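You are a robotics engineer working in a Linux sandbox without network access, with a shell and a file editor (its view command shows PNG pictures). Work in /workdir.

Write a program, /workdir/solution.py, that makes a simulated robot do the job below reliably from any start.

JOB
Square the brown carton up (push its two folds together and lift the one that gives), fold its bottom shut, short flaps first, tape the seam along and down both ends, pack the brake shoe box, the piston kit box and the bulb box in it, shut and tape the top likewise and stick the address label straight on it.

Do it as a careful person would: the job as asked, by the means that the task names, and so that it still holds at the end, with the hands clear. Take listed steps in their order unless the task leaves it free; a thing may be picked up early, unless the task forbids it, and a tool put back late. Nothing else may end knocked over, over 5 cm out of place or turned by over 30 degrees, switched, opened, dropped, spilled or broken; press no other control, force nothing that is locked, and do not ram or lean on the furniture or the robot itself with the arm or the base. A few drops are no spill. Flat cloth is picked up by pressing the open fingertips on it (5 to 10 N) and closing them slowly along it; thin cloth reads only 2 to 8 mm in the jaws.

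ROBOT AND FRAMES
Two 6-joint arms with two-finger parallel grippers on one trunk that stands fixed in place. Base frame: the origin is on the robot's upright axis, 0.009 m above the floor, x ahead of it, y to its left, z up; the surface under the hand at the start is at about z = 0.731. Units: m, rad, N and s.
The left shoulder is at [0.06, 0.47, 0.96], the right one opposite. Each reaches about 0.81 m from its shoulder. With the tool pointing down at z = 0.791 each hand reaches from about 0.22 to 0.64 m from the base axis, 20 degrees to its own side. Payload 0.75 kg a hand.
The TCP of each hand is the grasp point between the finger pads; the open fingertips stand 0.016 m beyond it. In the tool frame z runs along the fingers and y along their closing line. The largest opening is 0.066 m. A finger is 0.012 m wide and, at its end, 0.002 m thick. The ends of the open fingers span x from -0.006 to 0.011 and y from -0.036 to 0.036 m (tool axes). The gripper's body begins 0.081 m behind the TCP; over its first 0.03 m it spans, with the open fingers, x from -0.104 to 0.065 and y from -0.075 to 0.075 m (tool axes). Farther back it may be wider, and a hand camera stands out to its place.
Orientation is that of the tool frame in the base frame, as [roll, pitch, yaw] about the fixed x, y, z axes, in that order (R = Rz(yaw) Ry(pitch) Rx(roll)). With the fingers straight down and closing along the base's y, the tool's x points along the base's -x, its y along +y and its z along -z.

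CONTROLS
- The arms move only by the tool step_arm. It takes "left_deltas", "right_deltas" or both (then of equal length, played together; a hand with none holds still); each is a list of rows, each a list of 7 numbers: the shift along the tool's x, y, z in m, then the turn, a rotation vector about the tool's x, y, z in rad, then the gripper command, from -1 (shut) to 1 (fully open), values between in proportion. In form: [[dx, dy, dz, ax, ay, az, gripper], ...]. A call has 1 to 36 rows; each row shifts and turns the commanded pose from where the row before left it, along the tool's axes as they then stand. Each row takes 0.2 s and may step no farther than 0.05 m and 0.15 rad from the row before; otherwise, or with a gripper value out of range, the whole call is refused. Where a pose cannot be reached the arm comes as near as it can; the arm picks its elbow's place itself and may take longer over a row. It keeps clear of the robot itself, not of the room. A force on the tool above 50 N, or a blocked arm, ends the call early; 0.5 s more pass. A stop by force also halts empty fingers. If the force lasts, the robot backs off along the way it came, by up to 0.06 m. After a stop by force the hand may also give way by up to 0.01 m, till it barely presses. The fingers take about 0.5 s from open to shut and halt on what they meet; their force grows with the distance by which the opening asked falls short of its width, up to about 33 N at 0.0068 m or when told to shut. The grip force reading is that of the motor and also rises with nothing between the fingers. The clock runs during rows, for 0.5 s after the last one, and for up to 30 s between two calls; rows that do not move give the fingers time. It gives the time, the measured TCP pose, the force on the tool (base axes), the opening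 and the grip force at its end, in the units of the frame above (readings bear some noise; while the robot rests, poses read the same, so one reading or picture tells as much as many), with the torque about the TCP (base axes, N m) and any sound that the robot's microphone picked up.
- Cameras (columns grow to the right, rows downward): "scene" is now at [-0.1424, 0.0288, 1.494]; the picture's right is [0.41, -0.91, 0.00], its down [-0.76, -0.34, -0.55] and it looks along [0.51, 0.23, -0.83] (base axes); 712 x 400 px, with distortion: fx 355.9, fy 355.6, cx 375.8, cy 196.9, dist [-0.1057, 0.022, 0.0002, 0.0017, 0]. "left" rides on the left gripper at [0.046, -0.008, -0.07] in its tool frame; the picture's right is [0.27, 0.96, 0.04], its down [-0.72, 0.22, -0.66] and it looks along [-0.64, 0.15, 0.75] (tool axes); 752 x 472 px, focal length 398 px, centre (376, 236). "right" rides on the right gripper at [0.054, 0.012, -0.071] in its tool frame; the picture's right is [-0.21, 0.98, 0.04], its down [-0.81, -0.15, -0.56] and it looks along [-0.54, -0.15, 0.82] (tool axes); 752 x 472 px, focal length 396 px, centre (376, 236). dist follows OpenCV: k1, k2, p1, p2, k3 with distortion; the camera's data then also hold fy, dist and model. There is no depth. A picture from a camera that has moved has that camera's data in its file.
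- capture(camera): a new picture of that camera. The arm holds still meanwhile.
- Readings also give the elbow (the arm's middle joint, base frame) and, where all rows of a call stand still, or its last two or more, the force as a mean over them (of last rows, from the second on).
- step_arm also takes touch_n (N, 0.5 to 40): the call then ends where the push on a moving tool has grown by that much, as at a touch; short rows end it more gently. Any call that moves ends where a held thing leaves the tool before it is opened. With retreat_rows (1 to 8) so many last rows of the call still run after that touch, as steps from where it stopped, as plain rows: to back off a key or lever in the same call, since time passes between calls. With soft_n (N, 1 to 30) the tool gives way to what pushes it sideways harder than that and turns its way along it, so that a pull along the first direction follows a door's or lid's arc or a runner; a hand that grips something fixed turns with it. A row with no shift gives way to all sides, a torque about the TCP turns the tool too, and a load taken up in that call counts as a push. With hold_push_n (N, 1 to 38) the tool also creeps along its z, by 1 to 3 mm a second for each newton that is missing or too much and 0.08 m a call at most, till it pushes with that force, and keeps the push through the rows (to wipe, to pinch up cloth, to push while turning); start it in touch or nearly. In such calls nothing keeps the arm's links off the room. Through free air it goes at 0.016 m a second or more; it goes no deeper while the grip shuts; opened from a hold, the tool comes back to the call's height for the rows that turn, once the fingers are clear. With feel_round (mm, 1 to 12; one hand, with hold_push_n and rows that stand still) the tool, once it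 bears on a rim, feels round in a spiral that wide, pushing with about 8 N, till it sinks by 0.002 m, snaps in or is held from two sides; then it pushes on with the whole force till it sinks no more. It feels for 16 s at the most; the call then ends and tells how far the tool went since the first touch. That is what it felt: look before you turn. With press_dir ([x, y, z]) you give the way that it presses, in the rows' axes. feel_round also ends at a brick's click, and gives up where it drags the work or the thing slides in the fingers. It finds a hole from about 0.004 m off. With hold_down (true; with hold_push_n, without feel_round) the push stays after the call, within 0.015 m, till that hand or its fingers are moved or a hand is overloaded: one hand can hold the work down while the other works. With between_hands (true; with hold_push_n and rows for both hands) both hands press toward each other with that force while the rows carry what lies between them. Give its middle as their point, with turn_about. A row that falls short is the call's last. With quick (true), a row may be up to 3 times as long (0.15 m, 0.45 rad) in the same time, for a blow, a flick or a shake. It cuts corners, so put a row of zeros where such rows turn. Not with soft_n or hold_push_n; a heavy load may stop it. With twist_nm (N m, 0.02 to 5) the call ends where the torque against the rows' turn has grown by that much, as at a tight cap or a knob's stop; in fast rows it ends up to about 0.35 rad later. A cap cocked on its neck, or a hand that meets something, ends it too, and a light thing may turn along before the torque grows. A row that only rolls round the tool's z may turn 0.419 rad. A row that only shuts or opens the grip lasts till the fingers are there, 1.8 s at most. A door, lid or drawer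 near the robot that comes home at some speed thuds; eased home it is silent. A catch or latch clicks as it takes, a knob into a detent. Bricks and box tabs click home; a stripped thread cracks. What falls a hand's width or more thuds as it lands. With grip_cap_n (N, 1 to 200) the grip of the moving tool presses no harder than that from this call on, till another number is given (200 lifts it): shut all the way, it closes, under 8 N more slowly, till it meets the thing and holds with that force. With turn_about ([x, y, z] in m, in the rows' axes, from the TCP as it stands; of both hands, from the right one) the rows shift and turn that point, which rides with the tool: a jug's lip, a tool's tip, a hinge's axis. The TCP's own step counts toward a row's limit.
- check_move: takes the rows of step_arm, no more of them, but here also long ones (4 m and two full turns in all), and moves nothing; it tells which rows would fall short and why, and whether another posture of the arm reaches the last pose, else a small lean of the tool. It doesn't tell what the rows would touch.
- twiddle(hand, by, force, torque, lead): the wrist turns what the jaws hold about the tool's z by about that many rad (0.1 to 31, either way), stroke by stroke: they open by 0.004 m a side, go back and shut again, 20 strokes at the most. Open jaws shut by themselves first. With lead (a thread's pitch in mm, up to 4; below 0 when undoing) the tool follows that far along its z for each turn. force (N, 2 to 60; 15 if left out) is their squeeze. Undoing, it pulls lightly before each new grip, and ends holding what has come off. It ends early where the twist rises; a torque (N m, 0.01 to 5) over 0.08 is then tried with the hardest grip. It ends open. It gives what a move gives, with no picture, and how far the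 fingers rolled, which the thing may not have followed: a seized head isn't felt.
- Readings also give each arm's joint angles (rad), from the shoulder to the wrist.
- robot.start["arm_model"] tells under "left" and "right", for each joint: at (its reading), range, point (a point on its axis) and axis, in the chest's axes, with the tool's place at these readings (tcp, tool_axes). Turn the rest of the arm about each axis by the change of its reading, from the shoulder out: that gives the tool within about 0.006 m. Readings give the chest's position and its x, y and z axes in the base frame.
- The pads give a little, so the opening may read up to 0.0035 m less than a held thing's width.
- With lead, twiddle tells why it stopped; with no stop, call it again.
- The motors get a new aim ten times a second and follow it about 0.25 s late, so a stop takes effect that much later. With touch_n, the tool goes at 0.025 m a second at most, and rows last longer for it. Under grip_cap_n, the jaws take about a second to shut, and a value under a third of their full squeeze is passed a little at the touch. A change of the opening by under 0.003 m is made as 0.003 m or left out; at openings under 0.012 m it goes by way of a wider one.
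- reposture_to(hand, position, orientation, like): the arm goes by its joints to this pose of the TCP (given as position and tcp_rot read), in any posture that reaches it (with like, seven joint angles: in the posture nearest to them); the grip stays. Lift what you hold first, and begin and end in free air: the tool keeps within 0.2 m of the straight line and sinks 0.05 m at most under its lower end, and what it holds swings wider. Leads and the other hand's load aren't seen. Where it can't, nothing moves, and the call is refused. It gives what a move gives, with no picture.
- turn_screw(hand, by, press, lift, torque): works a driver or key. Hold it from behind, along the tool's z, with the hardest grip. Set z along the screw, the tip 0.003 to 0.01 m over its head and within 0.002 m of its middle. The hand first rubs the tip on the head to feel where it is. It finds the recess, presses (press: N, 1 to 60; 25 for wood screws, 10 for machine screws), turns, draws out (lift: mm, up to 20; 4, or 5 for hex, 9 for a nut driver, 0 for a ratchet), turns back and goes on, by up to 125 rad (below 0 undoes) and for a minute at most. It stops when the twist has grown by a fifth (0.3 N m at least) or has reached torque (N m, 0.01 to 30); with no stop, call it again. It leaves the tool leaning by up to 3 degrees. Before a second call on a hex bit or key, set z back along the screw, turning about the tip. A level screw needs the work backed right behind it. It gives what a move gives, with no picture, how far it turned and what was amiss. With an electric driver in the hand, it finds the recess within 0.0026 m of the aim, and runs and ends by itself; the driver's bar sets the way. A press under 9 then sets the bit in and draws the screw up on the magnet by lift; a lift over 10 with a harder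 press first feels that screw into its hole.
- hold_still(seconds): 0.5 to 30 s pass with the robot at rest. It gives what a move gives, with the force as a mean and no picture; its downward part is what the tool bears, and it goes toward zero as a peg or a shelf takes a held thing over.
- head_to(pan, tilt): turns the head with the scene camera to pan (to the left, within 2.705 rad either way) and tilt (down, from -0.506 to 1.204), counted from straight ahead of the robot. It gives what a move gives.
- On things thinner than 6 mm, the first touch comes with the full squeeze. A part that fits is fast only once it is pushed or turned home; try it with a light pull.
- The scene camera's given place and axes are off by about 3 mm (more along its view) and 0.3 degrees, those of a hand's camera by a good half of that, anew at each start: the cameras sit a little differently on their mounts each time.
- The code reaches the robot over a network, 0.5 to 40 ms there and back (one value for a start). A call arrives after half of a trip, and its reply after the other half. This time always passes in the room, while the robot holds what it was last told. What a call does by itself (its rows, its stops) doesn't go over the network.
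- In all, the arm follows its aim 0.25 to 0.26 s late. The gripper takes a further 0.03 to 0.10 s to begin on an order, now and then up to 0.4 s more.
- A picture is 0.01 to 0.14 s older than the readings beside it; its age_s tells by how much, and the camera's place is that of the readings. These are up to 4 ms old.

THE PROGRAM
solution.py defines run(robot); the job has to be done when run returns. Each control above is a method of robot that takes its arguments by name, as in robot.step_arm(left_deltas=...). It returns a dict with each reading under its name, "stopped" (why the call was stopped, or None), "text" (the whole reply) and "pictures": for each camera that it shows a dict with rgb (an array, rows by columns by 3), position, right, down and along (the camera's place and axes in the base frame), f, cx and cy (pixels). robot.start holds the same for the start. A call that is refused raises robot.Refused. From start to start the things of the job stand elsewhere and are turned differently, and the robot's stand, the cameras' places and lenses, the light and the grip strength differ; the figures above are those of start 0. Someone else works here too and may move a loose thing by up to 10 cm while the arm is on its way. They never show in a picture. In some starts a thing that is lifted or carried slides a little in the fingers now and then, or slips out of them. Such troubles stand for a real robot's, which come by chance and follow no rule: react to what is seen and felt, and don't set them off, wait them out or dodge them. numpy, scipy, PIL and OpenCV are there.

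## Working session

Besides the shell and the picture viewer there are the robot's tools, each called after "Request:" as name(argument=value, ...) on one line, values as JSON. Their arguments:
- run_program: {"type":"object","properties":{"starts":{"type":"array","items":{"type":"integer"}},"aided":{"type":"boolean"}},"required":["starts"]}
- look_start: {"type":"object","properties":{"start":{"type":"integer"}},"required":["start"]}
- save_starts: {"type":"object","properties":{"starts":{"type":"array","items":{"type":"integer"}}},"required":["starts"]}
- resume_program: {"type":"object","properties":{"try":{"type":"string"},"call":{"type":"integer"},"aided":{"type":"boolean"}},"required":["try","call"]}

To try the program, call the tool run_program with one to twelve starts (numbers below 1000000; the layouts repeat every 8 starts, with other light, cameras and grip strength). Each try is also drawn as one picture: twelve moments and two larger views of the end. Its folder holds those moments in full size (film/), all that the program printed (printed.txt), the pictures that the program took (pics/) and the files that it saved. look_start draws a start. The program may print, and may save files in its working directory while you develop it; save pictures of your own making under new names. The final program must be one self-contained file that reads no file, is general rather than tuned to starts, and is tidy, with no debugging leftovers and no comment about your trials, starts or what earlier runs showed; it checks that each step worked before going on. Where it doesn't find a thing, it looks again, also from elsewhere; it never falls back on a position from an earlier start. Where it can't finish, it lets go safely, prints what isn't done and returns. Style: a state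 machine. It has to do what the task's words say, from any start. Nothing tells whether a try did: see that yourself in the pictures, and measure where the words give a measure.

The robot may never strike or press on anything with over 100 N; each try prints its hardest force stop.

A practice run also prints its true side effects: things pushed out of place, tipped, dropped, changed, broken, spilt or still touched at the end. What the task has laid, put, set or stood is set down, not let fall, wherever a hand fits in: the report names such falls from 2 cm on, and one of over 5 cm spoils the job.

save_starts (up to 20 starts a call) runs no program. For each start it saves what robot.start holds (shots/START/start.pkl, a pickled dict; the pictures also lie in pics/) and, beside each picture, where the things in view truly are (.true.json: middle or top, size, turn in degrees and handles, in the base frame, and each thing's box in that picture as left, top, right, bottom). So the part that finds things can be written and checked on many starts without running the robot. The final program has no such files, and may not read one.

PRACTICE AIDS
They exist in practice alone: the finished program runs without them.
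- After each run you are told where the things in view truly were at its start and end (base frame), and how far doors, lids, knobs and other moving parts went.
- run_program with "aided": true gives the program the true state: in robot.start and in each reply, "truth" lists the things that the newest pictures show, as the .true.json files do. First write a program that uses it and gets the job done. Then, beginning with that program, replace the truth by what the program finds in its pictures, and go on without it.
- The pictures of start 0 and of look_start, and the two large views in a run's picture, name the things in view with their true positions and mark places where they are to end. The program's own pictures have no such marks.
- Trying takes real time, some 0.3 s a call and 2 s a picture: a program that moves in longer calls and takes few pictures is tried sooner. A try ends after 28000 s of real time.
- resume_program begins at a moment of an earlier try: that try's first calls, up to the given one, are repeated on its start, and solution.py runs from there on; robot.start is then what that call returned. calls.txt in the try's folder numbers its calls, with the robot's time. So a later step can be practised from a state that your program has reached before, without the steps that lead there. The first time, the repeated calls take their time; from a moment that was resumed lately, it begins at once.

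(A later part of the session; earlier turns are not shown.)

```bash
cd /workdir && sed -n 277,620p p/d_job.py
```

```text
        first_tilt = max(range(18, 33, 2), key=lambda tilt_deg: min(0.018, spare_reach('left', at_fold('left', 0, 0, tilt_deg, *spans['left']))))

        def left(angle_deg, slide, off=0.0, up=0.0):
            along, height = np.interp(angle_deg, sliding, [-0.005, slide]), np.interp(angle_deg, [18, 28, 50, 100], [0.003, 0.01, 0.017, 0.022])
            return at_fold('left', along - off, height + up, np.interp(angle_deg, [18, 40, 65, 102], [first_tilt, max(30, first_tilt), 37, 57]), *spans['left'])

        def right(angle_deg, slide, off=0.0, up=0.0):
            along, height = WIDTH * level(rad(angle_deg))[:2] + 0.002 * level(rad(angle_deg / 2))[:2]
            along += np.interp(angle_deg, sliding, [-0.008, slide])
            tilt_deg = np.interp(angle_deg, [60, 90, 105, 135], [25, 10, 0, -12]) - np.interp(off, [0, 0.011], [0, 5])
            return at_fold('right', along + off, np.interp(angle_deg, [10, 40], [self.fold_height, CARD]) + height + up, tilt_deg, *spans['right'])

        def margin(slide):
            return min(0.005, room('left', left(78, slide), []), room('left', left(102, slide, 0.012), blocks), room('right', right(135, slide), []))

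        slide = max([*np.arange(0.06, 0.151, 0.01), 0.04, 0.02, 0], key=margin)
        log(spans, slide, first_tilt)  #D

        def opened(angle_deg, share=1.0, hands=HANDS, behind=0.0):
            angle = rad(angle_deg)
            push = share * np.interp(angle_deg, [12, 24, 50], [20, 10, 7])
            force = -u * (push * cos(angle) + 1.5 * sin(angle)) - Z * push * sin(angle)
            brace = -u * (force @ u) - Z * np.interp(angle_deg, [15, 26], [5 + 6 * share, 0])
            poses = {'left': (left(angle_deg, slide), brace), 'right': (right(angle_deg, slide - behind), force)}
            return {hand: arms.pressing(hand, *poses[hand]) for hand in hands}

        arms.swing(left=[left(start, 0, 0, 0.08), left(102, slide)], right=right(start, 0, 0.011, 0.07))
        self.eyes.confirm(carton)
        arms.line(0.01, left(start, 0), right(start, 0, 0.011), rest=2)
        arms.line(0.005, **opened(start, 0, ['left']))
        self.other_stances = [carton.varied(vec(*u * slide, 0, angle - carton.shape[0], 0, 0, 0, 0, 0)) for angle in rad([25, 50, 83])]
        up = 0
        for off in (0.008, 0.005, 0.002, -0.001, -0.003):
            up += 0.6 * (right(start, 0).p - arms.pose('right').p)[2]
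            arms.line(0.005, right=right(start, 0, off, up))
        arms.sweep(lambda s: opened(start, s), 10)
        for angle_deg in (start + 12, start + 24):
            arms.sweep(lambda s: opened(angle_deg - 12 * (1 - s)), 7)
            given = (arms.pose('left').p - left(angle_deg, slide).p - arms.pose('right').p + right(angle_deg, slide).p) @ u
            log('  given', round(given, 4))  #D
            if not -0.0045 < given < 0.011:
                self.fold_height -= 0.001 * np.sign(given)
                raise Trouble('the fingers have slipped off a fold' if given > 0 else 'the carton has come up flat')
        arms.sweep(lambda s: opened(np.interp(s, [0, 1], [start + 24, 80])), 25)
        note('80')  #D
        behind = (left(80, slide).p - arms.pose('left').p) @ u
        arms.sweep(lambda s: opened(80 + 22 * s, behind=behind * s), 12)
        note('102', 'scene', behind)  #D
        arms.line(0.004, left(102, slide, 0.012))
        note('off')  #D
        arms.line(0.01, left(102, slide, 0.03, 0.06))
        arms.line(0.025, left(40, slide, 0.17, 0.2))
        note('gone')  #D
        arms.sweep(lambda s: opened(102 + 34 * s, hands=['right'], behind=behind), 16)
        note('136')  #D
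        arms.sweep(lambda s: {'right': right(136 - 30 * s, slide - behind, 0, 0.035 * s)}, 14, rest=4)
        arms.line(0.025, right=right(60, slide, 0, 0.12))
        arms.swing(**PARK)
        require(self.look().shape[0] > rad(60), 'the carton has sprung back')
        return 'check_square'

    def check_square(self):
        if self.look().shape[0] < rad(60):
            return 'square'
        self.steps_done, self.other_stances = 1, []
        return 'stand'

    def stand(self):
        self.carry(STAND_PLACE, (0, 13, 13, 0.033), (-90, -8, -13, 0.012), self.work_needs)
        return 'true_up'

    def true_up(self):
        """Squeezes the ends square, as the short flaps jam in a tube that is a few degrees out."""
        arms, carton = self.arms, self.look()

        def hands(clearance, up=0.0):
            poses = clamp(carton.at(0, 0, 0.01 + up), heading(carton.R[:, 0]), 0, (10, 10), clearance, WIDE)
            return {hand: replace(pose, R=turn(Z, rad(2)) @ pose.R) for hand, pose in poses.items()}

        arms.swing(**hands(0.04, 0.1))
        arms.line(**hands(0.015))
        arms.line(0.003, **hands(0))
        arms.line(0.003, **{hand: arms.pressing(hand, pose, -SIDE[hand] * carton.R[:, 0] * 8) for hand, pose in hands(0).items()}, rest=3)
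        note('true')  #D
        arms.line(0.003, **hands(0))
        arms.line(0.005, **hands(0.02))
        arms.line(**hands(0.04, 0.1))
        arms.swing(**PARK)
        self.carton = replace(carton, shape=vec(np.pi / 2, *carton.shape[1:]))
        return 'fold_short'

    def work_needs(self, carton):
        carton = carton if self.upright else carton.varied(FOLDING_DRIFT)
        holding = [steady(carton.lid(), 0.03), on_far_flap(carton, 90, 0, 0.052, 0)]
        turning = [] if self.upright else [clamp(carton.at(0, -0.035, 0.015), heading(carton.R[:, 0]), 75, (12, 12), 0.015)['left']]
        taping = gun_at(carton.lid(), -0.125, -0.025, 72).moved(Y * (GUN_SPARE - 0.015)) @ GUN_GRIP
        return [('left', pose) for pose in holding + turning] + [('right', taping), ('right', gun_beside(carton, 1, 0.055, 0.03))]

    def free_place(self, carton, place, needs):
        """The carton set down as near to a place as leaves room for it and for the hands' poses that needs() lists."""
        blocks = self.blocks()
        wish, play = np.array(place).T
        foot = np.min(carton.corners()[:, 2])
        carton = carton.varied(vec(*wish[:2] - carton.p[:2], self.table.p[2] - foot, wish[2] - heading(carton.R[:, 0])))

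        def merit(change):
            moved = carton.varied(change)
            hull, = moved.blocks()
            margins = [min(distance(hull, block), distance(block, hull)) - 0.02 * (place is PACK_PLACE) for block in blocks]
            margins.append((moved.p - self.table.p) @ self.table.R[:, 0] - 0.025)
            margins += [room(hand, pose, blocks) for hand, pose in needs(moved)]
            return -np.sum(np.exp(np.array(margins) / -0.006)) - 50 * norm(change * (1, 1, 1, 0.15)) ** 2

        steps = np.linspace(-1, 1, 7)
        return carton.varied(max((np.insert(play * (x, y, yaw), 2, 0) for x in steps for y in steps for yaw in steps[::3]), key=merit))

    def carry(self, place, first, last, needs=lambda carton: []):
        """Takes the carton between both hands and sets it down near a place, rolled as the hands roll.

        first and last hold the hands' roll, their two dips and the grip's height over the carton's middle."""
        arms, carton = self.arms, self.look()
        if self.other_stances and carton.R[2] @ self.other_stances[0].R[2] > 0.9:
            first, last = SHIFTING
        quarter = turn(carton.R[:, 0], rad(last[0] - first[0]))
        lever = Z * first[3] + quarter[2] * last[3]
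        corners = carton.corners() - carton.p - lever
        goal = self.free_place(replace(carton, R=quarter @ carton.R), place, lambda moved: [
            *needs(moved), *clamp(moved.at(*carton.R.T @ lever), heading(moved.R[:, 0]), last[0], last[1:3], 0.01).items()])

        def hands(s, clearance, lift=0.0, squeeze=0):
            middle, yaw, roll, *dips = mix(*[(end.at(*carton.R.T @ lever), heading(end.R[:, 0]), *grip[:3])
                                             for end, grip in ((carton, first), (goal, last))], s)
            middle[2] = self.table.p[2] + lift - np.min(corners @ turn(carton.R[:, 0], rad(roll - first[0]))[2])
            poses = clamp(middle, yaw, roll, np.add(dips, np.interp(lift, [0.03, 0.1], [0, 13]) * cos(rad(roll))), clearance)
            return {hand: arms.pressing(hand, pose, squeeze * (Z / 10 - SIDE[hand] * level(yaw))) for hand, pose in poses.items()} if squeeze else poses

        arms.swing(**{hand: [hands(0, 0.04, 0.1)[hand], hands(0.5, 0)[hand], hands(1, 0)[hand]] for hand in HANDS})
        self.eyes.confirm(carton)
        self.other_stances = [goal]
        arms.line(**hands(0, 0.014, 0.04))
        arms.line(**hands(0, 0.012))
        arms.line(0.004, **hands(0, 0))
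        arms.line(0.003, **hands(0, 0, 0, SQUEEZE), rest=2)
        note('squeezed', None)  #D
        arms.line(0.006, **hands(0, 0, 0.022, SQUEEZE))
        note('lifted')  #D
        arms.sweep(lambda s: hands(s, 0, 0.022, SQUEEZE), 24)
        note('moved')  #D
        arms.line(0.005, **hands(1, 0, 0, SQUEEZE))
        arms.line(0.004, **hands(1, 0))
        arms.line(0.005, **hands(1, 0.015, 0.002))
        arms.line(**hands(1, 0.03, 0.14))
        arms.swing(**PARK)
        require(self.look().R[2] @ goal.R[2] > 0.9, 'the carton has not turned over')
        require(self.carton.near(goal, 0.02, 7), 'the carton has not come to its place')
        self.other_stances, self.set_at = [], goal

    def fold_short(self):
        """The fingers' backs bear down on the flaps' edges, since a level push would buckle the tube; the flaps spring back by half."""
        arms, carton = self.arms, self.look()
        u, w = carton.R[:, 0], carton.R[:, 1]

        def push(angle_deg, force=0.0, off=0.0):
            dip_deg, twist_deg, skew_deg = (np.interp(angle_deg, [0, 30, 65, 100, 130], keys)
                                            for keys in ([0, 21, 34, 45, 68], [0, 0, 30, 48, 42], [10, 12, 14, 10, 0]))
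            poses = {}
            for hand, side, inward in (('left', LEFT, turn(Z, -rad(skew_deg)) @ u), ('right', RIGHT, -u)):
                R = axes(dipped(inward, dip_deg), dipped(inward, dip_deg - 90) * np.tan(rad(twist_deg)) - w)
                pose = on_edge(carton.flap(side, rad(angle_deg)), R).moved(Z * off)
                poses[hand] = arms.pressing(hand, pose, dipped(inward, dip_deg + 69) * force)
            return poses

        stops = (0, 30, 65, 100, 122 if self.upright else 130, 60)
        arms.swing(**{hand: [push(angle_deg, 0, 0.05 * (angle_deg == 0))[hand] for angle_deg in stops] for hand in HANDS})
        self.eyes.confirm(carton)
        arms.line(**push(0, 0, 0.012))
        arms.line(0.004, **push(0, 1.5))
        for a, b in zip(stops, stops[1:]):
            arms.sweep(lambda s: push(a + (b - a) * s, 2.5) if b > a else push(a + (b - a) * s, 0, 0.012 * s), 11)
            note(b)  #D
            require(max(norm(arms.lag(hand)) for hand in HANDS) < 0.024, 'a short flap is jammed')
        arms.line(**push(30, 0, 0.06))
        arms.swing(**PARK)
        self.carton = carton.folded(0, 65, 0, 65)
        self.look()  #D
        return 'fold_far'

    def fold_far(self):
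        arms, carton = self.arms, self.look()
        lid, start = carton.lid(), carton.flap_deg(FAR)
        u, w = carton.R[:, 0], carton.R[:, 1]

        def hold(up):
            return fingertips(lid.at(-0.052 - 0.15 * min(up, 0.06), 0.012, up - 0.016), turn(u, rad(14)) @ axes(dipped(-u, 67), -w), WIDE, y=0.035)

        def roll(a, b):
            arms.sweep(lambda s: {'left': pinch(carton, 'left', FAR, a + (b - a) * s)}, 1 + int(abs(b - a) / 4))

        grip = pinch(carton, 'left', FAR, start, 0.04)
        arms.swing(left=[grip.back(0.08).moved(Z * 0.03), grip, pinch(carton, 'left', FAR, 80)], right=hold(0.14))
        arms.line(left=grip.back(0.05))
        arms.line(left=grip, right=hold(0.06 if start < 25 else 0.14))
        require(0.002 < arms.jaws('left', 0, 15) < 0.007, 'the jaws have missed the far flap')
        if start < 25:
            arms.line(0.005, right=hold(0))
        note('held')  #D
        roll(start, 44)
        note('44')  #D
        arms.line(0.01, right=hold(0.14))
        roll(44, 78)
        note('78')  #D
        arms.swing(right=PARK['right'])
        roll(78, 60)
        self.carton = carton.folded(carton.flap_deg(NEAR), 87, 58, 87)
        return 'fold_near'

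    def fold_near(self):
        """A finger's back bears down on the flap's edge, so that the carton neither slides nor tips; then the far flap is let go."""
        arms, carton = self.arms, self.look()
        u, w = carton.R[:, 0], carton.R[:, 1]

        def push(angle_deg, share=0.0, off=0.0):
            R = axes(dipped(w, np.interp(angle_deg, [0, 25, 90], [0, 21, 33])), -u)
            force = w * np.interp(angle_deg, [0, 25], [2, 0]) - Z * np.interp(angle_deg, [20, 45, 90], [7, 5.5, 5])
            return arms.pressing('right', on_edge(carton.flap(NEAR, rad(angle_deg)), R).moved(Z * off), force * share)

        arms.swing(right=[push(0, 0, 0.05), push(45), push(90)])
        arms.line(right=push(0, 0, 0.012))
        arms.line(0.004, right=push(0, 1))
        note('on')  #D
        for a in (0, 45):
            arms.sweep(lambda s: {'right': push(a + 45 * s, 1)}, 14)
            note(a + 45, 'scene', I_(1000 * (arms.pose('right').p - push(a + 45).p) @ carton.R))  #D
            require(norm(arms.pose('right').p - push(a + 45).p) < 0.016, 'the near flap is jammed')
        arms.sweep(lambda s: {'right': push(90 - 45 * s, 0, 0.015 * s)}, 9)
        arms.line(right=push(30, 0, 0.05))
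        held, crease = arms.goal('left'), carton.flap(FAR, 0).p
        arms.sweep(lambda s: {'left': nudge(vec(0, 0, 0, *u * rad(-22 * s)), crease) @ held}, 6)
        arms.jaws('left', 0.03)
        arms.line(left=arms.goal('left').back(0.07))
        arms.line(left=arms.goal('left').moved(Z * 0.06))
        self.carton = carton.folded(*CREASED)
        return 'hold_flaps'

    def hold_flaps(self):
        """Both long flaps are pressed shut at once; the left hand then spreads its fingers over the seam, which frees the right."""
        arms, carton = self.arms, self.look()

        def push(s, force, off=0.0):
            angles = np.interp(s, [0, 0.9], [CREASED[NEAR] - 4, 90]), np.interp(s, [0, 1], [CREASED[FAR] - 4, 90])
            poses = on_near_flap(carton, angles[0], off), on_far_flap(carton, angles[1], off)
            return {hand: arms.pressing(hand, pose, carton.flap(side, rad(angle)).R[:, 1] * force)
                    for hand, side, angle, pose in zip(HANDS[::-1], (NEAR, FAR), angles, poses)}

        arms.swing(**{hand: [push(0, 0, 0.012)[hand].back(0.06), push(1, 0)[hand]] for hand in HANDS})
        arms.line(**push(0, 0, 0.012))
        arms.line(0.005, **push(0, 1))
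        arms.sweep(lambda s: push(s, 1.5 + 3.5 * s), 13)
        arms.line(0.004, right=push(1, 9)['right'])
        note('shut', 'scene', *[I_(1000 * (arms.pose(hand).p - push(1, 0)[hand].p) @ carton.R) for hand in HANDS])  #D
        require(all(self.rests_on(*item) for item in push(1, 0).items()), 'the long flaps have not come down on the short ones')
        self.carton = carton.folded(90, 90, 90, 90)
        require(self.look().near(carton, 0.015, 7), 'the carton has slid away under the hands')
        carton = self.carton
        spread = on_far_flap(carton, 90, 0, 0.052, 0)
        arms.sweep(lambda s: {'left': arms.pressing('left', on_far_flap(carton, 90, 0, spread.gap * s), -Z * 5)}, 8)
        note('open', 'scene', I_(1000 * (arms.pose('left').p - on_far_flap(carton, 90, 0, 0.052).p) @ carton.R))  #D
        arms.line(0.004, left=arms.pressing('left', spread, -Z * 14))
        note('pressed', 'scene', I_(1000 * (arms.pose('left').p - spread.p) @ carton.R))  #D
        require(self.rests_on('left', spread), 'the long flaps are not held shut')
        arms.line(0.01, right=arms.pose('right').back(0.05).moved(carton.R[:, 0] * 0.02))
        arms.swing(right=arms.aim['right'] - vec(0.6, 0.1, 0, 0, 0, 0))
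        arms.swing(right=PARK['right'])
        return 'take_gun'

    def take_gun(self):
        arms, gun = self.arms, self.eyes.follow(self.gun)
        arms.swing(right=gun_grip(gun, 0.034).back(0.2))
        arms.line(right=gun_grip(gun).back(0.09))
        gun = self.eyes.confirm(gun, 'right', 0.015)
        grip = gun_grip(gun)
        arms.line(right=grip.back(0.06))
        arms.line(0.01, right=grip, rest=2)
        note('around', None)  #D
        held_up = -arms.lag('right')[2]
        require(held_up < 0.009, 'the fingers have come down on the tape gun')
        if held_up > 0.002 or arms.reply['right_force'][2] > 14:
            gun = gun.varied(vec(0, 0, max(held_up, 0.002), 0))
            arms.line(0.003, right=gun_grip(gun), rest=2)
            note('eased', None)  #D
        if not (self.gun_place and gun.near(self.gun, 0.03, 15)):
            self.gun_place = self.gun = gun
        require(0.015 < arms.jaws('right', 0) < 0.025, 'the jaws have missed the handle of the tape gun')
        arms.load['right'] = (GUN_GRIP.inverse().at(*GUN_BALANCE), GUN_WEIGHT)
        arms.sweep(lambda s: {'right': gun_raised(gun, s, GUN_PICK)}, 22)
        require(arms.width('right') > 0.015, 'the tape gun has slipped out')
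        return 'right_gun'

    def swing_gun(self, *poses):
        """Takes the gun to the first of the poses; it is turned high up, since it may hang low."""
        target = best_posture('right', list(poses))
        for roll in (self.arms.aim['right'][5], target[5]):
            self.arms.swing(right=vec(*GUN_ALOFT, roll))
        self.arms.swing(right=list(poses))

    def right_gun(self):
        """Its weight may have swivelled the gun in the jaws: the hand turns back while the gun's side rests against the carton."""
        arms, carton = self.arms, self.look()
        self.swing_gun(roomiest('right', [gun_beside(carton, 1, off, 0.03) for off in (0.06, 0.045, 0.035)], [], 0.02), gun_beside(carton, 0))
        arms.line(0.01, right=gun_beside(carton, 1, 0.005))
        note('beside', 'right')  #D
        arms.sweep(lambda s: {'right': gun_beside(carton, 1 - s)}, 20, rest=3)
        note('righted', 'right')  #D
        arms.line(right=gun_beside(carton, 0, 0.015, 0.01))
        arms.line(right=gun_beside(carton, 0, 0.02, 0.1))
        for bend in (1, -1):
            arms.swing(right=GUN_HANGING * (1, 1, 1, 1, bend, 1))
        return 'tape'

    def tape(self):
        """Rolls up the right end, along the seam and down the left end, and tips the gun onto its blade to cut."""
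        arms, lid = self.arms, self.look().lid()
        u, w = lid.R[:, 0], lid.R[:, 1]
        end, top = LENGTH / 2 + CARD + ROLLER_RADIUS, ROLLER_RADIUS
        bias, now = np.zeros(3), [end + 0.03, 0.03, -30, 0, 0]

        def at(along, height, lean_deg, push_u, push_z):
            seam = lid.moved(lid.R @ bias)
            return {'right': arms.pressing('right', gun_at(seam, along, height, lean_deg) @ GUN_GRIP, u * push_u + Z * push_z, seam.at(along, 0, height))}

        def roller():
            return self.held_gun().at(*GUN_ROLLER)

        def roll(*key, step=0.005, rest=1, feel=None):
            count = 1 + int(max(norm(np.subtract(key, now)[:2]) / step, abs(key[2] - now[2]) / 3))
            arms.sweep(lambda s: at(*mix(now, key, s)), count, rest)
            now[:] = key
            TAPE.append(f"{I_([key[0]*1000, key[1]*1000])}>{I_(roller() * 1000 - vec(key[0], 0, key[1]) * 1000)}{'!' * (arms.width('right') > 0.02)}{''.join(w[0] for w in ' '.join(SPY.snd).split())}"); SPY.snd = []  #D
            require(arms.width('right') < 0.024 and abs(roller()[0] - key[0] - bias[0]) < 0.02, 'the roller has caught on the carton')
            if feel is not None:
                bias[feel] = np.clip((roller() - vec(key[0], 0, key[1]))[feel], -0.013, 0.013)

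        def first_lean(height):
            """As steep as leaves the tape roll clear of the table."""
```

```bash
cd /workdir && ./LG 132_start56 190 225 170; ls runs/132_start56 runs/132_start56/film
```

```text
runs/132_start56:
calls.txt
film
film.png
log.pkl
log.txt
pics
printed.txt
saves.pkl
solution.py

runs/132_start56/film:
00_0s.png
01_362s.png
02_629s.png
03_716s.png
04_818s.png
05_1031s.png
06_1180s.png
07_1259s.png
08_1324s.png
09_1446s.png
10_1474s.png
11_1540s.png
```

```bash
cd /workdir && cat LG && sed -n 195,222p runs/132_start56/log.txt | cut -c1-420; sed -n 286,300p runs/132_start56/log.txt | cut -c1-420
```

```text
#!/bin/bash
# LG run from_idx to_idx [width]: log between save indices
awk -v a=$2 -v b=$3 '/^== /{i=$2} i>=a&&i<=b' runs/$1/log.txt | sed -E 's/ F\([^)]*\)//g; s/ ?add\([^)]*\)[^ ]*//; s/ [lr]\(3(2[89]|3[012]),-?3(4[89]|5[012]),11[12].\) lag\([^)]*\) w[0-9]+//g; s/ call [0-9]+ t=[0-9]+//' | cut -c1-${4:-220}
  [102] beside r(458,-267,980) lag(0,2,0) F(15,1,-4) w19 |
  [102] righted r(454,-266,996) lag(-1,2,1) F(-9,-1,-1) w19 |
== 33 tape call 454 t=916
  [103] look carto(423,-131,783,-59) by(0,0,0) 90,90,92,100,90,90 0.92 r(643,-473,1394) lag(-1,-1,0) F(7,1,-2) w19 | sq90 tb90 tf90 tl90 tr90 bro(488,-93,783)-59/90 droop0
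  aside 0 0.46
  aside 6 0.46
  aside 0 0.46
  aside 1 0.45
  aside 0 0.43
  aside -1 0.43
  [109] hold l(439,-14,849) lag(-3,5,-32) F(-11,14,24) w0 r(466,-178,1056) lag(-1,1,-12) F(-4,-6,9) w19 |
  [109] try r(389,-36,1055) lag(-2,2,-15) F(-3,-10,8) w19 |
  note 485 ["right hand out of reach, approached as far as the arm can: row 11 (row 11: the arm would meet the robot's body; short by 0.004 m and 0.017 rad)"]
  note 487 ["right hand out of reach, approached as far as the arm can: row 1 (row 1: the arm would meet the robot's body; short by 0.01 m and 0.017 rad)"]
  note 489 ["right hand out of reach, approached as far as the arm can: row 1 (row 1: the arm would meet the robot's body; short by 0.017 m and 0.035 rad)"]
  note 491 ["right hand out of reach, approached as far as the arm can: row 1 (row 1: the arm would meet the robot's body; short by 0.015 m and 0.017 rad)"]
  [109] end l(438,-15,849) lag(-3,9,-40) F(-3,5,27) w0 r(292,156,874) lag(-1,-3,1) F(1,4,-1) w19 | 72
  roll 146,-41>-1,3,1 126,-43>-5,2,1 126,-40>-6,2,-2r 126,-26>-8,2,-6r 126,-12>-7,3,-5 126,-3>-7,3,-6r 130,32>-7,5,-3 103,32>-3,6,-2 101,12>-4,-1,-6r 88,20>-3,1,-7 86,12>-1,2,-5r 75,12>6,2,-5 50,12>4,0,-5r 0,12>3,4,-6rr -60,12>3,7,-6rr -103,12>4,6,-6rr -107,14>-3,4,-9 -138,12>-7,4,-7 -138,-13>-3,8,-2 -126,-13>-12,7,0 -126,-16>-10,8,3 -126,-31>-5,10,16 -126,-50>6,9,-1 -126,-50>5,5,-2s
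== 34 lift_gun call 494 t=987
== 35 put_gun call 498 t=999
== 36 check_tape call 508 t=1031
  [110] look carto(423,-131,783,-59) by(0,0,1) 89,90,94,107,90,90 0.95 l(329,348,1121) lag(1,2,-1) F(7,-5,4) w0 r(329,-350,1120) lag(1,0,0) F(0,-1,-5) w34 | sq90 tb90 tf90 tl90 tr90 bro(488,-92,783)-59/90
  tape 47,47,48,46,46,46,46,47,46,46,46,46,46,45,47,46,46,46,46,46,47,45,45,46,47,47,47,47,47,47,47,47,47,47,47,47
  tape 102,99,100,100,100
  tape 67,66,66,65,63
  [113] TROUBLE the tape does not run along the whole seam and down both ends l(329,349,1122) lag(1,1,-2) F(0,0,-5) w66 r(330,-350,1120) lag(0,0,0) F(1,-1,-6) w66 |
== 37 recover call 514 t=1039
== 38 check_place call 526 t=1055
  [143] hold l(448,-13,850) lag(0,5,-33) F(-19,20,21) w0 r(472,-179,1056) lag(-1,2,-12) F(-4,-7,6) w20 |
  [143] try r(398,-33,1056) lag(0,2,-16) F(-3,-8,6) w20 |
  note 694 ["right hand out of reach, approached as far as the arm can: row 11 (row 11: the arm would meet the robot's body; short by 0.009 m and 0.035 rad)"]
  [143] end l(448,-13,849) lag(-1,8,-40) F(-15,13,24) w0 r(302,152,878) lag(12,-6,-4) F(1,18,-12) w20 | 72
  roll 146,-41>-2,5,-2 126,-43>-7,1,-2 126,-40>-7,2,-2r 126,-26>-9,3,-7r 126,-12>-9,3,-6 126,-3>-8,2,-5r 130,32>-7,5,-1 103,32>-4,3,-1 101,12>-3,1,-5r 88,20>-5,3,-7 86,12>-2,2,-6r 75,12>5,2,-5 50,12>3,-1,-5r 0,12>2,2,-6rr -60,12>3,4,-6rr -103,12>4,5,-6rr -107,14>0,3,-9 -138,12>-3,4,-7 -138,-13>-5,5,-4 -126,-13>7,8,-8 -126,-16>9,7,-2r -126,-31>9,5,-3r -126,-50>10,4,0rsr -126,-50>7,5,-2s
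== 52 lift_gun call 700 t=1394
== 53 put_gun call 704 t=1407
== 54 check_tape call 714 t=1438
  [144] look carto(431,-128,783,-60) by(0,1,1) 90,90,92,109,90,90 0.94 l(328,350,1121) lag(2,0,-1) F(6,-3,2) w0 r(329,-350,1120) lag(1,0,0) F(0,-2,-6) w34 | sq90 tb90 tf90 tl90 tr90 bro(496,-90,783)-61/90
  tape 46,47,46,46,46,46,46,46,46,47,45,46,46,45,46,46,45,46,46,46,45,46,46,46,46,45,47,47,47,46,46,47,46,48,47,48
  tape 65,64,64,63,63
  tape 67,65,64,63,61
== 55 take_label call 720 t=1446
  [148] look carto(431,-128,783,-60) by(0,0,0) 90,90,94,110,90,90 0.95 l(327,350,1118) lag(3,0,2) F(0,0,-5) w66 r(330,-349,1120) lag(0,-1,0) F(1,-1,-6) w66 | sq90 tb90 tf90 tl90 tr90 bro(496,-90,783)-61/90
  [149] look label(645,127,806,-12) by(0,0,0) 0 1.00 | sq90 tb90 tf90 tl90 tr90 bro(496,-90,783)-61/90
```

```bash
cd /workdir && cat p/a_geom.py
```

```text
"""Erects, packs, tapes and labels a carton with two arms. Units: m, rad, N; names ending in _deg hold degrees."""
from collections import Counter, namedtuple
from contextlib import suppress
from dataclasses import dataclass, replace
from functools import cache
from itertools import product

import cv2
import numpy as np
from scipy.ndimage import gaussian_filter1d, map_coordinates, maximum_filter1d
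from scipy.optimize import minimize
from scipy.spatial import ConvexHull
from scipy.spatial.transform import Rotation

# ---------------------------------------------------------------- geometry

rad, deg, sin, cos, norm = np.radians, np.degrees, np.sin, np.cos, np.linalg.norm
X, Y, Z = np.eye(3)


def vec(*values):
    return np.array(values, float)


def unit(v):
    return v / norm(v)


def turn(axis, angle):
    x, y, z = axis
    k = np.array([[0, -z, y], [z, 0, -x], [-y, x, 0]])
    return np.eye(3) + sin(angle) * k + (1 - cos(angle)) * k @ k


def from_rotvec(v):
    angle = norm(v)
    return turn(v / angle, angle) if angle > 1e-12 else np.eye(3)


def to_rotvec(R):
    return Rotation.from_matrix(R).as_rotvec()


def wrap(angle, period=2 * np.pi):
    return (angle + period / 2) % period - period / 2


def heading(v):
    return np.arctan2(v[1], v[0])


def level(angle):
    return vec(cos(angle), sin(angle), 0)


def axes(z, x):
    """Tool axes with the fingers along z and the camera on the side of x."""
    z = unit(z)
    x = unit(x - z * (x @ z))
    return np.column_stack([x, np.cross(z, x), z])


def dipped(direction, dip_deg):
    """A level direction, tipped downward."""
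    return direction * cos(rad(dip_deg)) - Z * sin(rad(dip_deg))


def mix(a, b, s):
    return [x + (y - x) * s for x, y in zip(a, b)]


@dataclass
class Pose:
    """A frame in the base frame; for a hand, gap is the opening of its jaws (None leaves them)."""
    p: np.ndarray
    R: np.ndarray
    gap: float = None

    def at(self, x, y, z):
        return self.p + self.R @ vec(x, y, z)

    def __matmul__(self, local):
        return replace(local, p=self.at(*local.p), R=self.R @ local.R)

    def inverse(self):
        return Pose(-self.R.T @ self.p, self.R.T)

    def moved(self, shift):
        return replace(self, p=self.p + shift)

    def back(self, distance):
        return self.moved(-self.R[:, 2] * distance)

    def toward(self, other, s):
        return Pose(self.p + (other.p - self.p) * s, self.R @ from_rotvec(to_rotvec(self.R.T @ other.R) * s), other.gap)


def nudge(change, pivot=np.zeros(3)):
    """A shift by change[:3] and a turn about a pivot by change[3:]."""
    R = from_rotvec(change[3:])
    return Pose(change[:3] + pivot - R @ pivot, R)


def fingertips(point, R, gap=None, x=0.004, y=0.0):
    """The hand pose that puts the spot (x, y) of the fingers' end plane on a point."""
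    return Pose(point - R @ vec(x, y, 0.016), R, gap)


class Trouble(Exception):
    """A step did not work."""


def require(condition, trouble):
    if not condition:
        raise Trouble(trouble)


# ---------------------------------------------------------------- arms

HANDS = ('left', 'right')
SIDE = {'left': -1.0, 'right': 1.0}
SHOULDER = {'left': vec(0.06, 0.47, 0.96), 'right': vec(0.06, -0.47, 0.96)}
UPPER_ARM, FOREARM, HAND, ELBOW_CRANK = 0.30586, 0.3, 0.19974, 0.196
JOINT_LOW = vec(-3.054, -1.815, 0.035, -3.054, -1.8326, -3.054)
JOINT_HIGH = vec(3.054, 1.2217, 3.1067, 3.054, 2.199, 3.054)
JOINT_FRICTION, FRICTION_PER_SAG = vec(0.0026, 0.0055, 0.0035, 0.0018, 0.0034, 0.0036), vec(0, 0.57, 0.6, 0.2, 0, 0)
JOINT_SAG, LOAD_SAG = vec(0, 0.05, 0.021, 0.11, 0.07, 0), vec(0, 0.0057, 0.0027, 0.019, 0.0095, 0.057)
JOINT_STIFFNESS = vec(160, 280, 330, 40, 160, 20)
WIDE = 0.066


def forward(hand, q):
    s = SIDE[hand]
    base = turn(Z, s * q[0])
    forearm = base @ turn(Y, q[1] + q[2])
    R = forearm @ turn(Z, s * q[3]) @ turn(Y, q[4]) @ turn(Z, s * q[5])
    upper = base @ vec(sin(q[1] + ELBOW_CRANK), 0, cos(q[1] + ELBOW_CRANK))
    return Pose(SHOULDER[hand] + upper * UPPER_ARM + forearm[:, 2] * FOREARM + R[:, 2] * HAND, R)


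def joint_torques(hand, q, lever, force):
    """The torques that exert a force at a point given in the tool's axes."""
    point = forward(hand, q).at(*lever)
    return np.array([force @ (forward(hand, q + step).at(*lever) - point) for step in np.eye(6) * 1e-5]) / 1e-5


def spare_reach(hand, pose):
    return UPPER_ARM + FOREARM - norm(pose.at(0, 0, -HAND) - SHOULDER[hand])


def postures(hand, pose):
    """The two sets of joint angles that reach a pose: wrist bent one way or the other."""
    require(spare_reach(hand, pose) > 0, f'the {hand} hand cannot reach that far')
    s, wrist = SIDE[hand], pose.at(0, 0, -HAND) - SHOULDER[hand]
    bend = np.arccos((wrist @ wrist - UPPER_ARM ** 2 - FOREARM ** 2) / (2 * UPPER_ARM * FOREARM))
    lift = np.arctan2(norm(wrist[:2]), wrist[2]) - np.arctan2(FOREARM * sin(bend), UPPER_ARM + FOREARM * cos(bend))
    M = (turn(Z, heading(wrist)) @ turn(Y, lift + bend)).T @ pose.R
    arm = [s * heading(wrist), lift - ELBOW_CRANK, bend + ELBOW_CRANK]
    a, b, c = s * heading(M[:, 2]), np.arccos(np.clip(M[2, 2], -1, 1)), s * np.arctan2(M[2, 1], -M[2, 0])
    return vec(*arm, a, b, c), vec(*arm, wrap(a + np.pi), -b, wrap(c + np.pi))


def joint_room(q):
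    return np.min(np.minimum(q - JOINT_LOW, JOINT_HIGH - q))


def joint_path(hand, q, poses):
    path = []
    for pose in poses:
        q = q + min((wrap(option - q) for option in postures(hand, pose)), key=lambda change: np.abs(change).sum())
        path.append(q)


def best_posture(hand, poses):
    """Joint angles at the first pose from which the others are followed farthest from the joints' ends."""
    poses = poses[:1] + [a.toward(b, s / 6) for a, b in zip(poses, poses[1:]) for s in range(1, 7)]

    def merit(q):
        return min(joint_room(joint_path(hand, q, poses)), 0.5) - 0.05 * abs(q[3])
    return max(postures(hand, poses[0]), key=merit)


class Arms:
    """Moves both arms, allowing for friction, sag, the offsets of the joints' readings and how each arm sits on the trunk."""

    def __init__(self, robot):
        self.robot = robot
        self.reply = robot.start
        self.offset, self.lead = ({hand: np.zeros(6) for hand in HANDS} for _ in range(2))
        self.seat = {hand: nudge(np.zeros(6)) for hand in HANDS}
        self.aim = {hand: self.joints(hand) for hand in HANDS}
        self.sent = {hand: forward(hand, self.reading(hand)) for hand in HANDS}
        self.gap = {hand: WIDE for hand in HANDS}
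        self.load = {hand: (np.zeros(3), 0) for hand in HANDS}

    def reading(self, hand):
        return np.delete(self.reply[hand + '_joint angles'], 2)

    def joints(self, hand):
        return self.reading(hand) + self.offset[hand]

    def pose(self, hand):
        return self.seat[hand] @ forward(hand, self.joints(hand))

    def goal(self, hand):
        return self.seat[hand] @ forward(hand, self.aim[hand])

    def path(self, hand, poses):
        return joint_path(hand, self.aim[hand], [self.seat[hand].inverse() @ pose for pose in poses])

    def solids(self, hand):
        return [solid(self.seat[hand], 0, 1, part) for part in arm_solids(hand, self.joints(hand), self.width(hand))]

    def lag(self, hand):
        """How far the hand stays behind its goal, as when it presses on something."""
        return self.goal(hand).p - self.pose(hand).p

    def width(self, hand):
        return self.reply[hand + '_gripper_width']

    def pressing(self, hand, pose, force, point=None):
        """The goal at which the soft arm, stopped at that pose, presses with that force at a point."""
        q = self.path(hand, [pose])[0]
        lever = vec(0.004, 0, 0.016) if point is None else pose.R.T @ (point - pose.p)
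        return replace(self.seat[hand] @ forward(hand, q + joint_torques(hand, q, lever, force) / JOINT_STIFFNESS), gap=pose.gap)

    def sag(self, hand, q):
        lever, weight = self.load[hand]
        return JOINT_SAG * joint_torques(hand, q, (0, 0, -0.14), Z) + LOAD_SAG * joint_torques(hand, q, lever, Z * weight)

    def command(self, hand):
        """The joint readings to ask for so that the arm comes to rest on its aim."""
        asked = self.aim[hand] - self.offset[hand] + self.lead[hand] + self.sag(hand, self.aim[hand])
        return np.clip(asked, JOINT_LOW + 0.02, JOINT_HIGH - 0.02)

    def reposture(self, hand, q):
        """Goes to joint angles by the robot's own planner, which also sets the commanded pose outright."""
        self.aim[hand], self.lead[hand] = q, np.zeros(6)
        asked = self.command(hand)
        pose = self.sent[hand] = forward(hand, asked)
        self.reply = self.robot.reposture_to(hand=hand, position=pose.p.tolist(), like=np.insert(asked, 2, 0).tolist(),
                                             orientation=Rotation.from_matrix(pose.R).as_euler('xyz').tolist())

    def take_up(self, hand):
        """Takes up the command where the arm stands."""
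        try:
            self.reposture(hand, self.joints(hand))
        except self.robot.Refused:
            self.sent[hand] = forward(hand, self.reading(hand))

    def follow(self, paths, gaps=None, **options):
        """Plays joint paths of equal length."""
        rows = {hand: [] for hand in paths}
        for i in range(min(map(len, paths.values()))):
            goals, pieces = {}, 1
            for hand, path in paths.items():
                friction = JOINT_FRICTION + FRICTION_PER_SAG * np.abs(self.sag(hand, path[i]))
                pull = self.lead[hand] + (path[i] - self.aim[hand]) * friction / 0.001
                self.lead[hand], self.aim[hand] = np.clip(pull, -friction, friction), path[i]
                if gaps and gaps[hand][i] is not None:
                    self.gap[hand] = gaps[hand][i]
                a, b = self.sent[hand], forward(hand, self.command(hand))
                pieces = max(pieces, 1 + int(max(norm(b.p - a.p) / 0.045, norm(to_rotvec(a.R.T @ b.R)) / 0.14)))
                goals[hand] = b
            for hand, goal in goals.items():
                for left in range(pieces, 0, -1):
                    a, b = self.sent[hand], self.sent[hand].toward(goal, 1 / left)
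                    row = [*a.R.T @ (b.p - a.p), *to_rotvec(a.R.T @ b.R), min(1, 2 * self.gap[hand] / WIDE - 1)]
                    rows[hand].append([float(value) for value in row])
                    self.sent[hand] = b
        count = min(map(len, rows.values()))
        for part in np.array_split(np.arange(count), -(-count // 36)):
            deltas = {hand + '_deltas': [rows[hand][i] for i in part] for hand in rows}
            self.reply = self.robot.step_arm(**deltas, **options)
            stopped = self.reply['stopped']
            if stopped or 'out of reach' in self.reply['text']:
                for hand in HANDS if stopped else rows:
                    self.take_up(hand)
                require(not stopped, stopped)
                return

    def swing(self, **targets):
        """Moves through free air by the joints. A target is joint angles, a pose, or a list of the poses to come."""
        ends, count = {}, 1
        for hand, target in targets.items():
            target = [target] if isinstance(target, Pose) else target
            if isinstance(target, list):
                self.gap[hand] = self.gap[hand] if target[0].gap is None else target[0].gap
                target = best_posture(hand, [self.seat[hand].inverse() @ pose for pose in target])
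            start = self.aim[hand]
            if start[4] * target[4] < 0:
                straight, bend = start + (target - start) * start[4] / (start[4] - target[4]), np.eye(6)[4] * np.sign(start[4]) * 0.2
                self.swing(**{hand: straight + bend})
                self.reposture(hand, straight - bend)
            change = np.abs(target - self.aim[hand]) / vec(0.07, 0.08, 0.1, 0.13, 0.13, 0.13)
            ends[hand], count = target, max(count, 1 + int(change.max()))
        shares = [*np.arange(1, count + 1) / (count + 0.3), 1, 1]
        self.follow({hand: [self.aim[hand] + (end - self.aim[hand]) * s for s in shares] for hand, end in ends.items()})

    def sweep(self, poses_at, count, rest=1, **options):
        """Follows poses_at(s), a pose for each moving hand, as s goes from 0 to 1."""
        steps = [poses_at(min(1, i / count)) for i in range(1, count + rest + 1)]
        poses = {hand: [step[hand] for step in steps] for hand in steps[0]}
        self.follow({hand: self.path(hand, poses[hand]) for hand in poses},
                    {hand: [pose.gap for pose in poses[hand]] for hand in poses}, **options)

    def line(self, step=0.02, left=None, right=None, **options):
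        ends = {hand: (self.goal(hand), pose) for hand, pose in zip(HANDS, (left, right)) if pose}
        count = 1 + int(max(max(norm(b.p - a.p) / step, norm(to_rotvec(a.R.T @ b.R)) / 0.08) for a, b in ends.values()))
        self.sweep(lambda s: {hand: a.toward(b, s) for hand, (a, b) in ends.items()}, count, **options)

    def jaws(self, hand, gap, force=200):
        self.load[hand] = (np.zeros(3), 0)
        self.follow({hand: [self.aim[hand]] * 4}, {hand: [gap] * 4}, grip_cap_n=force)
        return self.width(hand)

    def withdraw(self, hand, back, clear):
        """Draws a hand back along its fingers and up to a clear height, nearer to its shoulder if it must."""
        start = self.pose(hand).back(back)
        for share in (0, 0.25, 0.5, 1):
            pose = start.moved(Z * share * max(0, clear - start.p[2]))
            inward = unit(SHOULDER[hand] - pose.at(0, 0, -HAND))
            pose = pose.moved(inward * max(0, 0.025 - spare_reach(hand, pose)))
            if joint_room(self.path(hand, [pose])) > 0:
                self.line(0.012, **{hand: pose})
        while self.goal(hand).p[2] < clear - 0.03 and self.aim[hand][1] > -0.5:
            self.swing(**{hand: self.aim[hand] - vec(0, 0.15, 0, 0, 0, 0)})
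```

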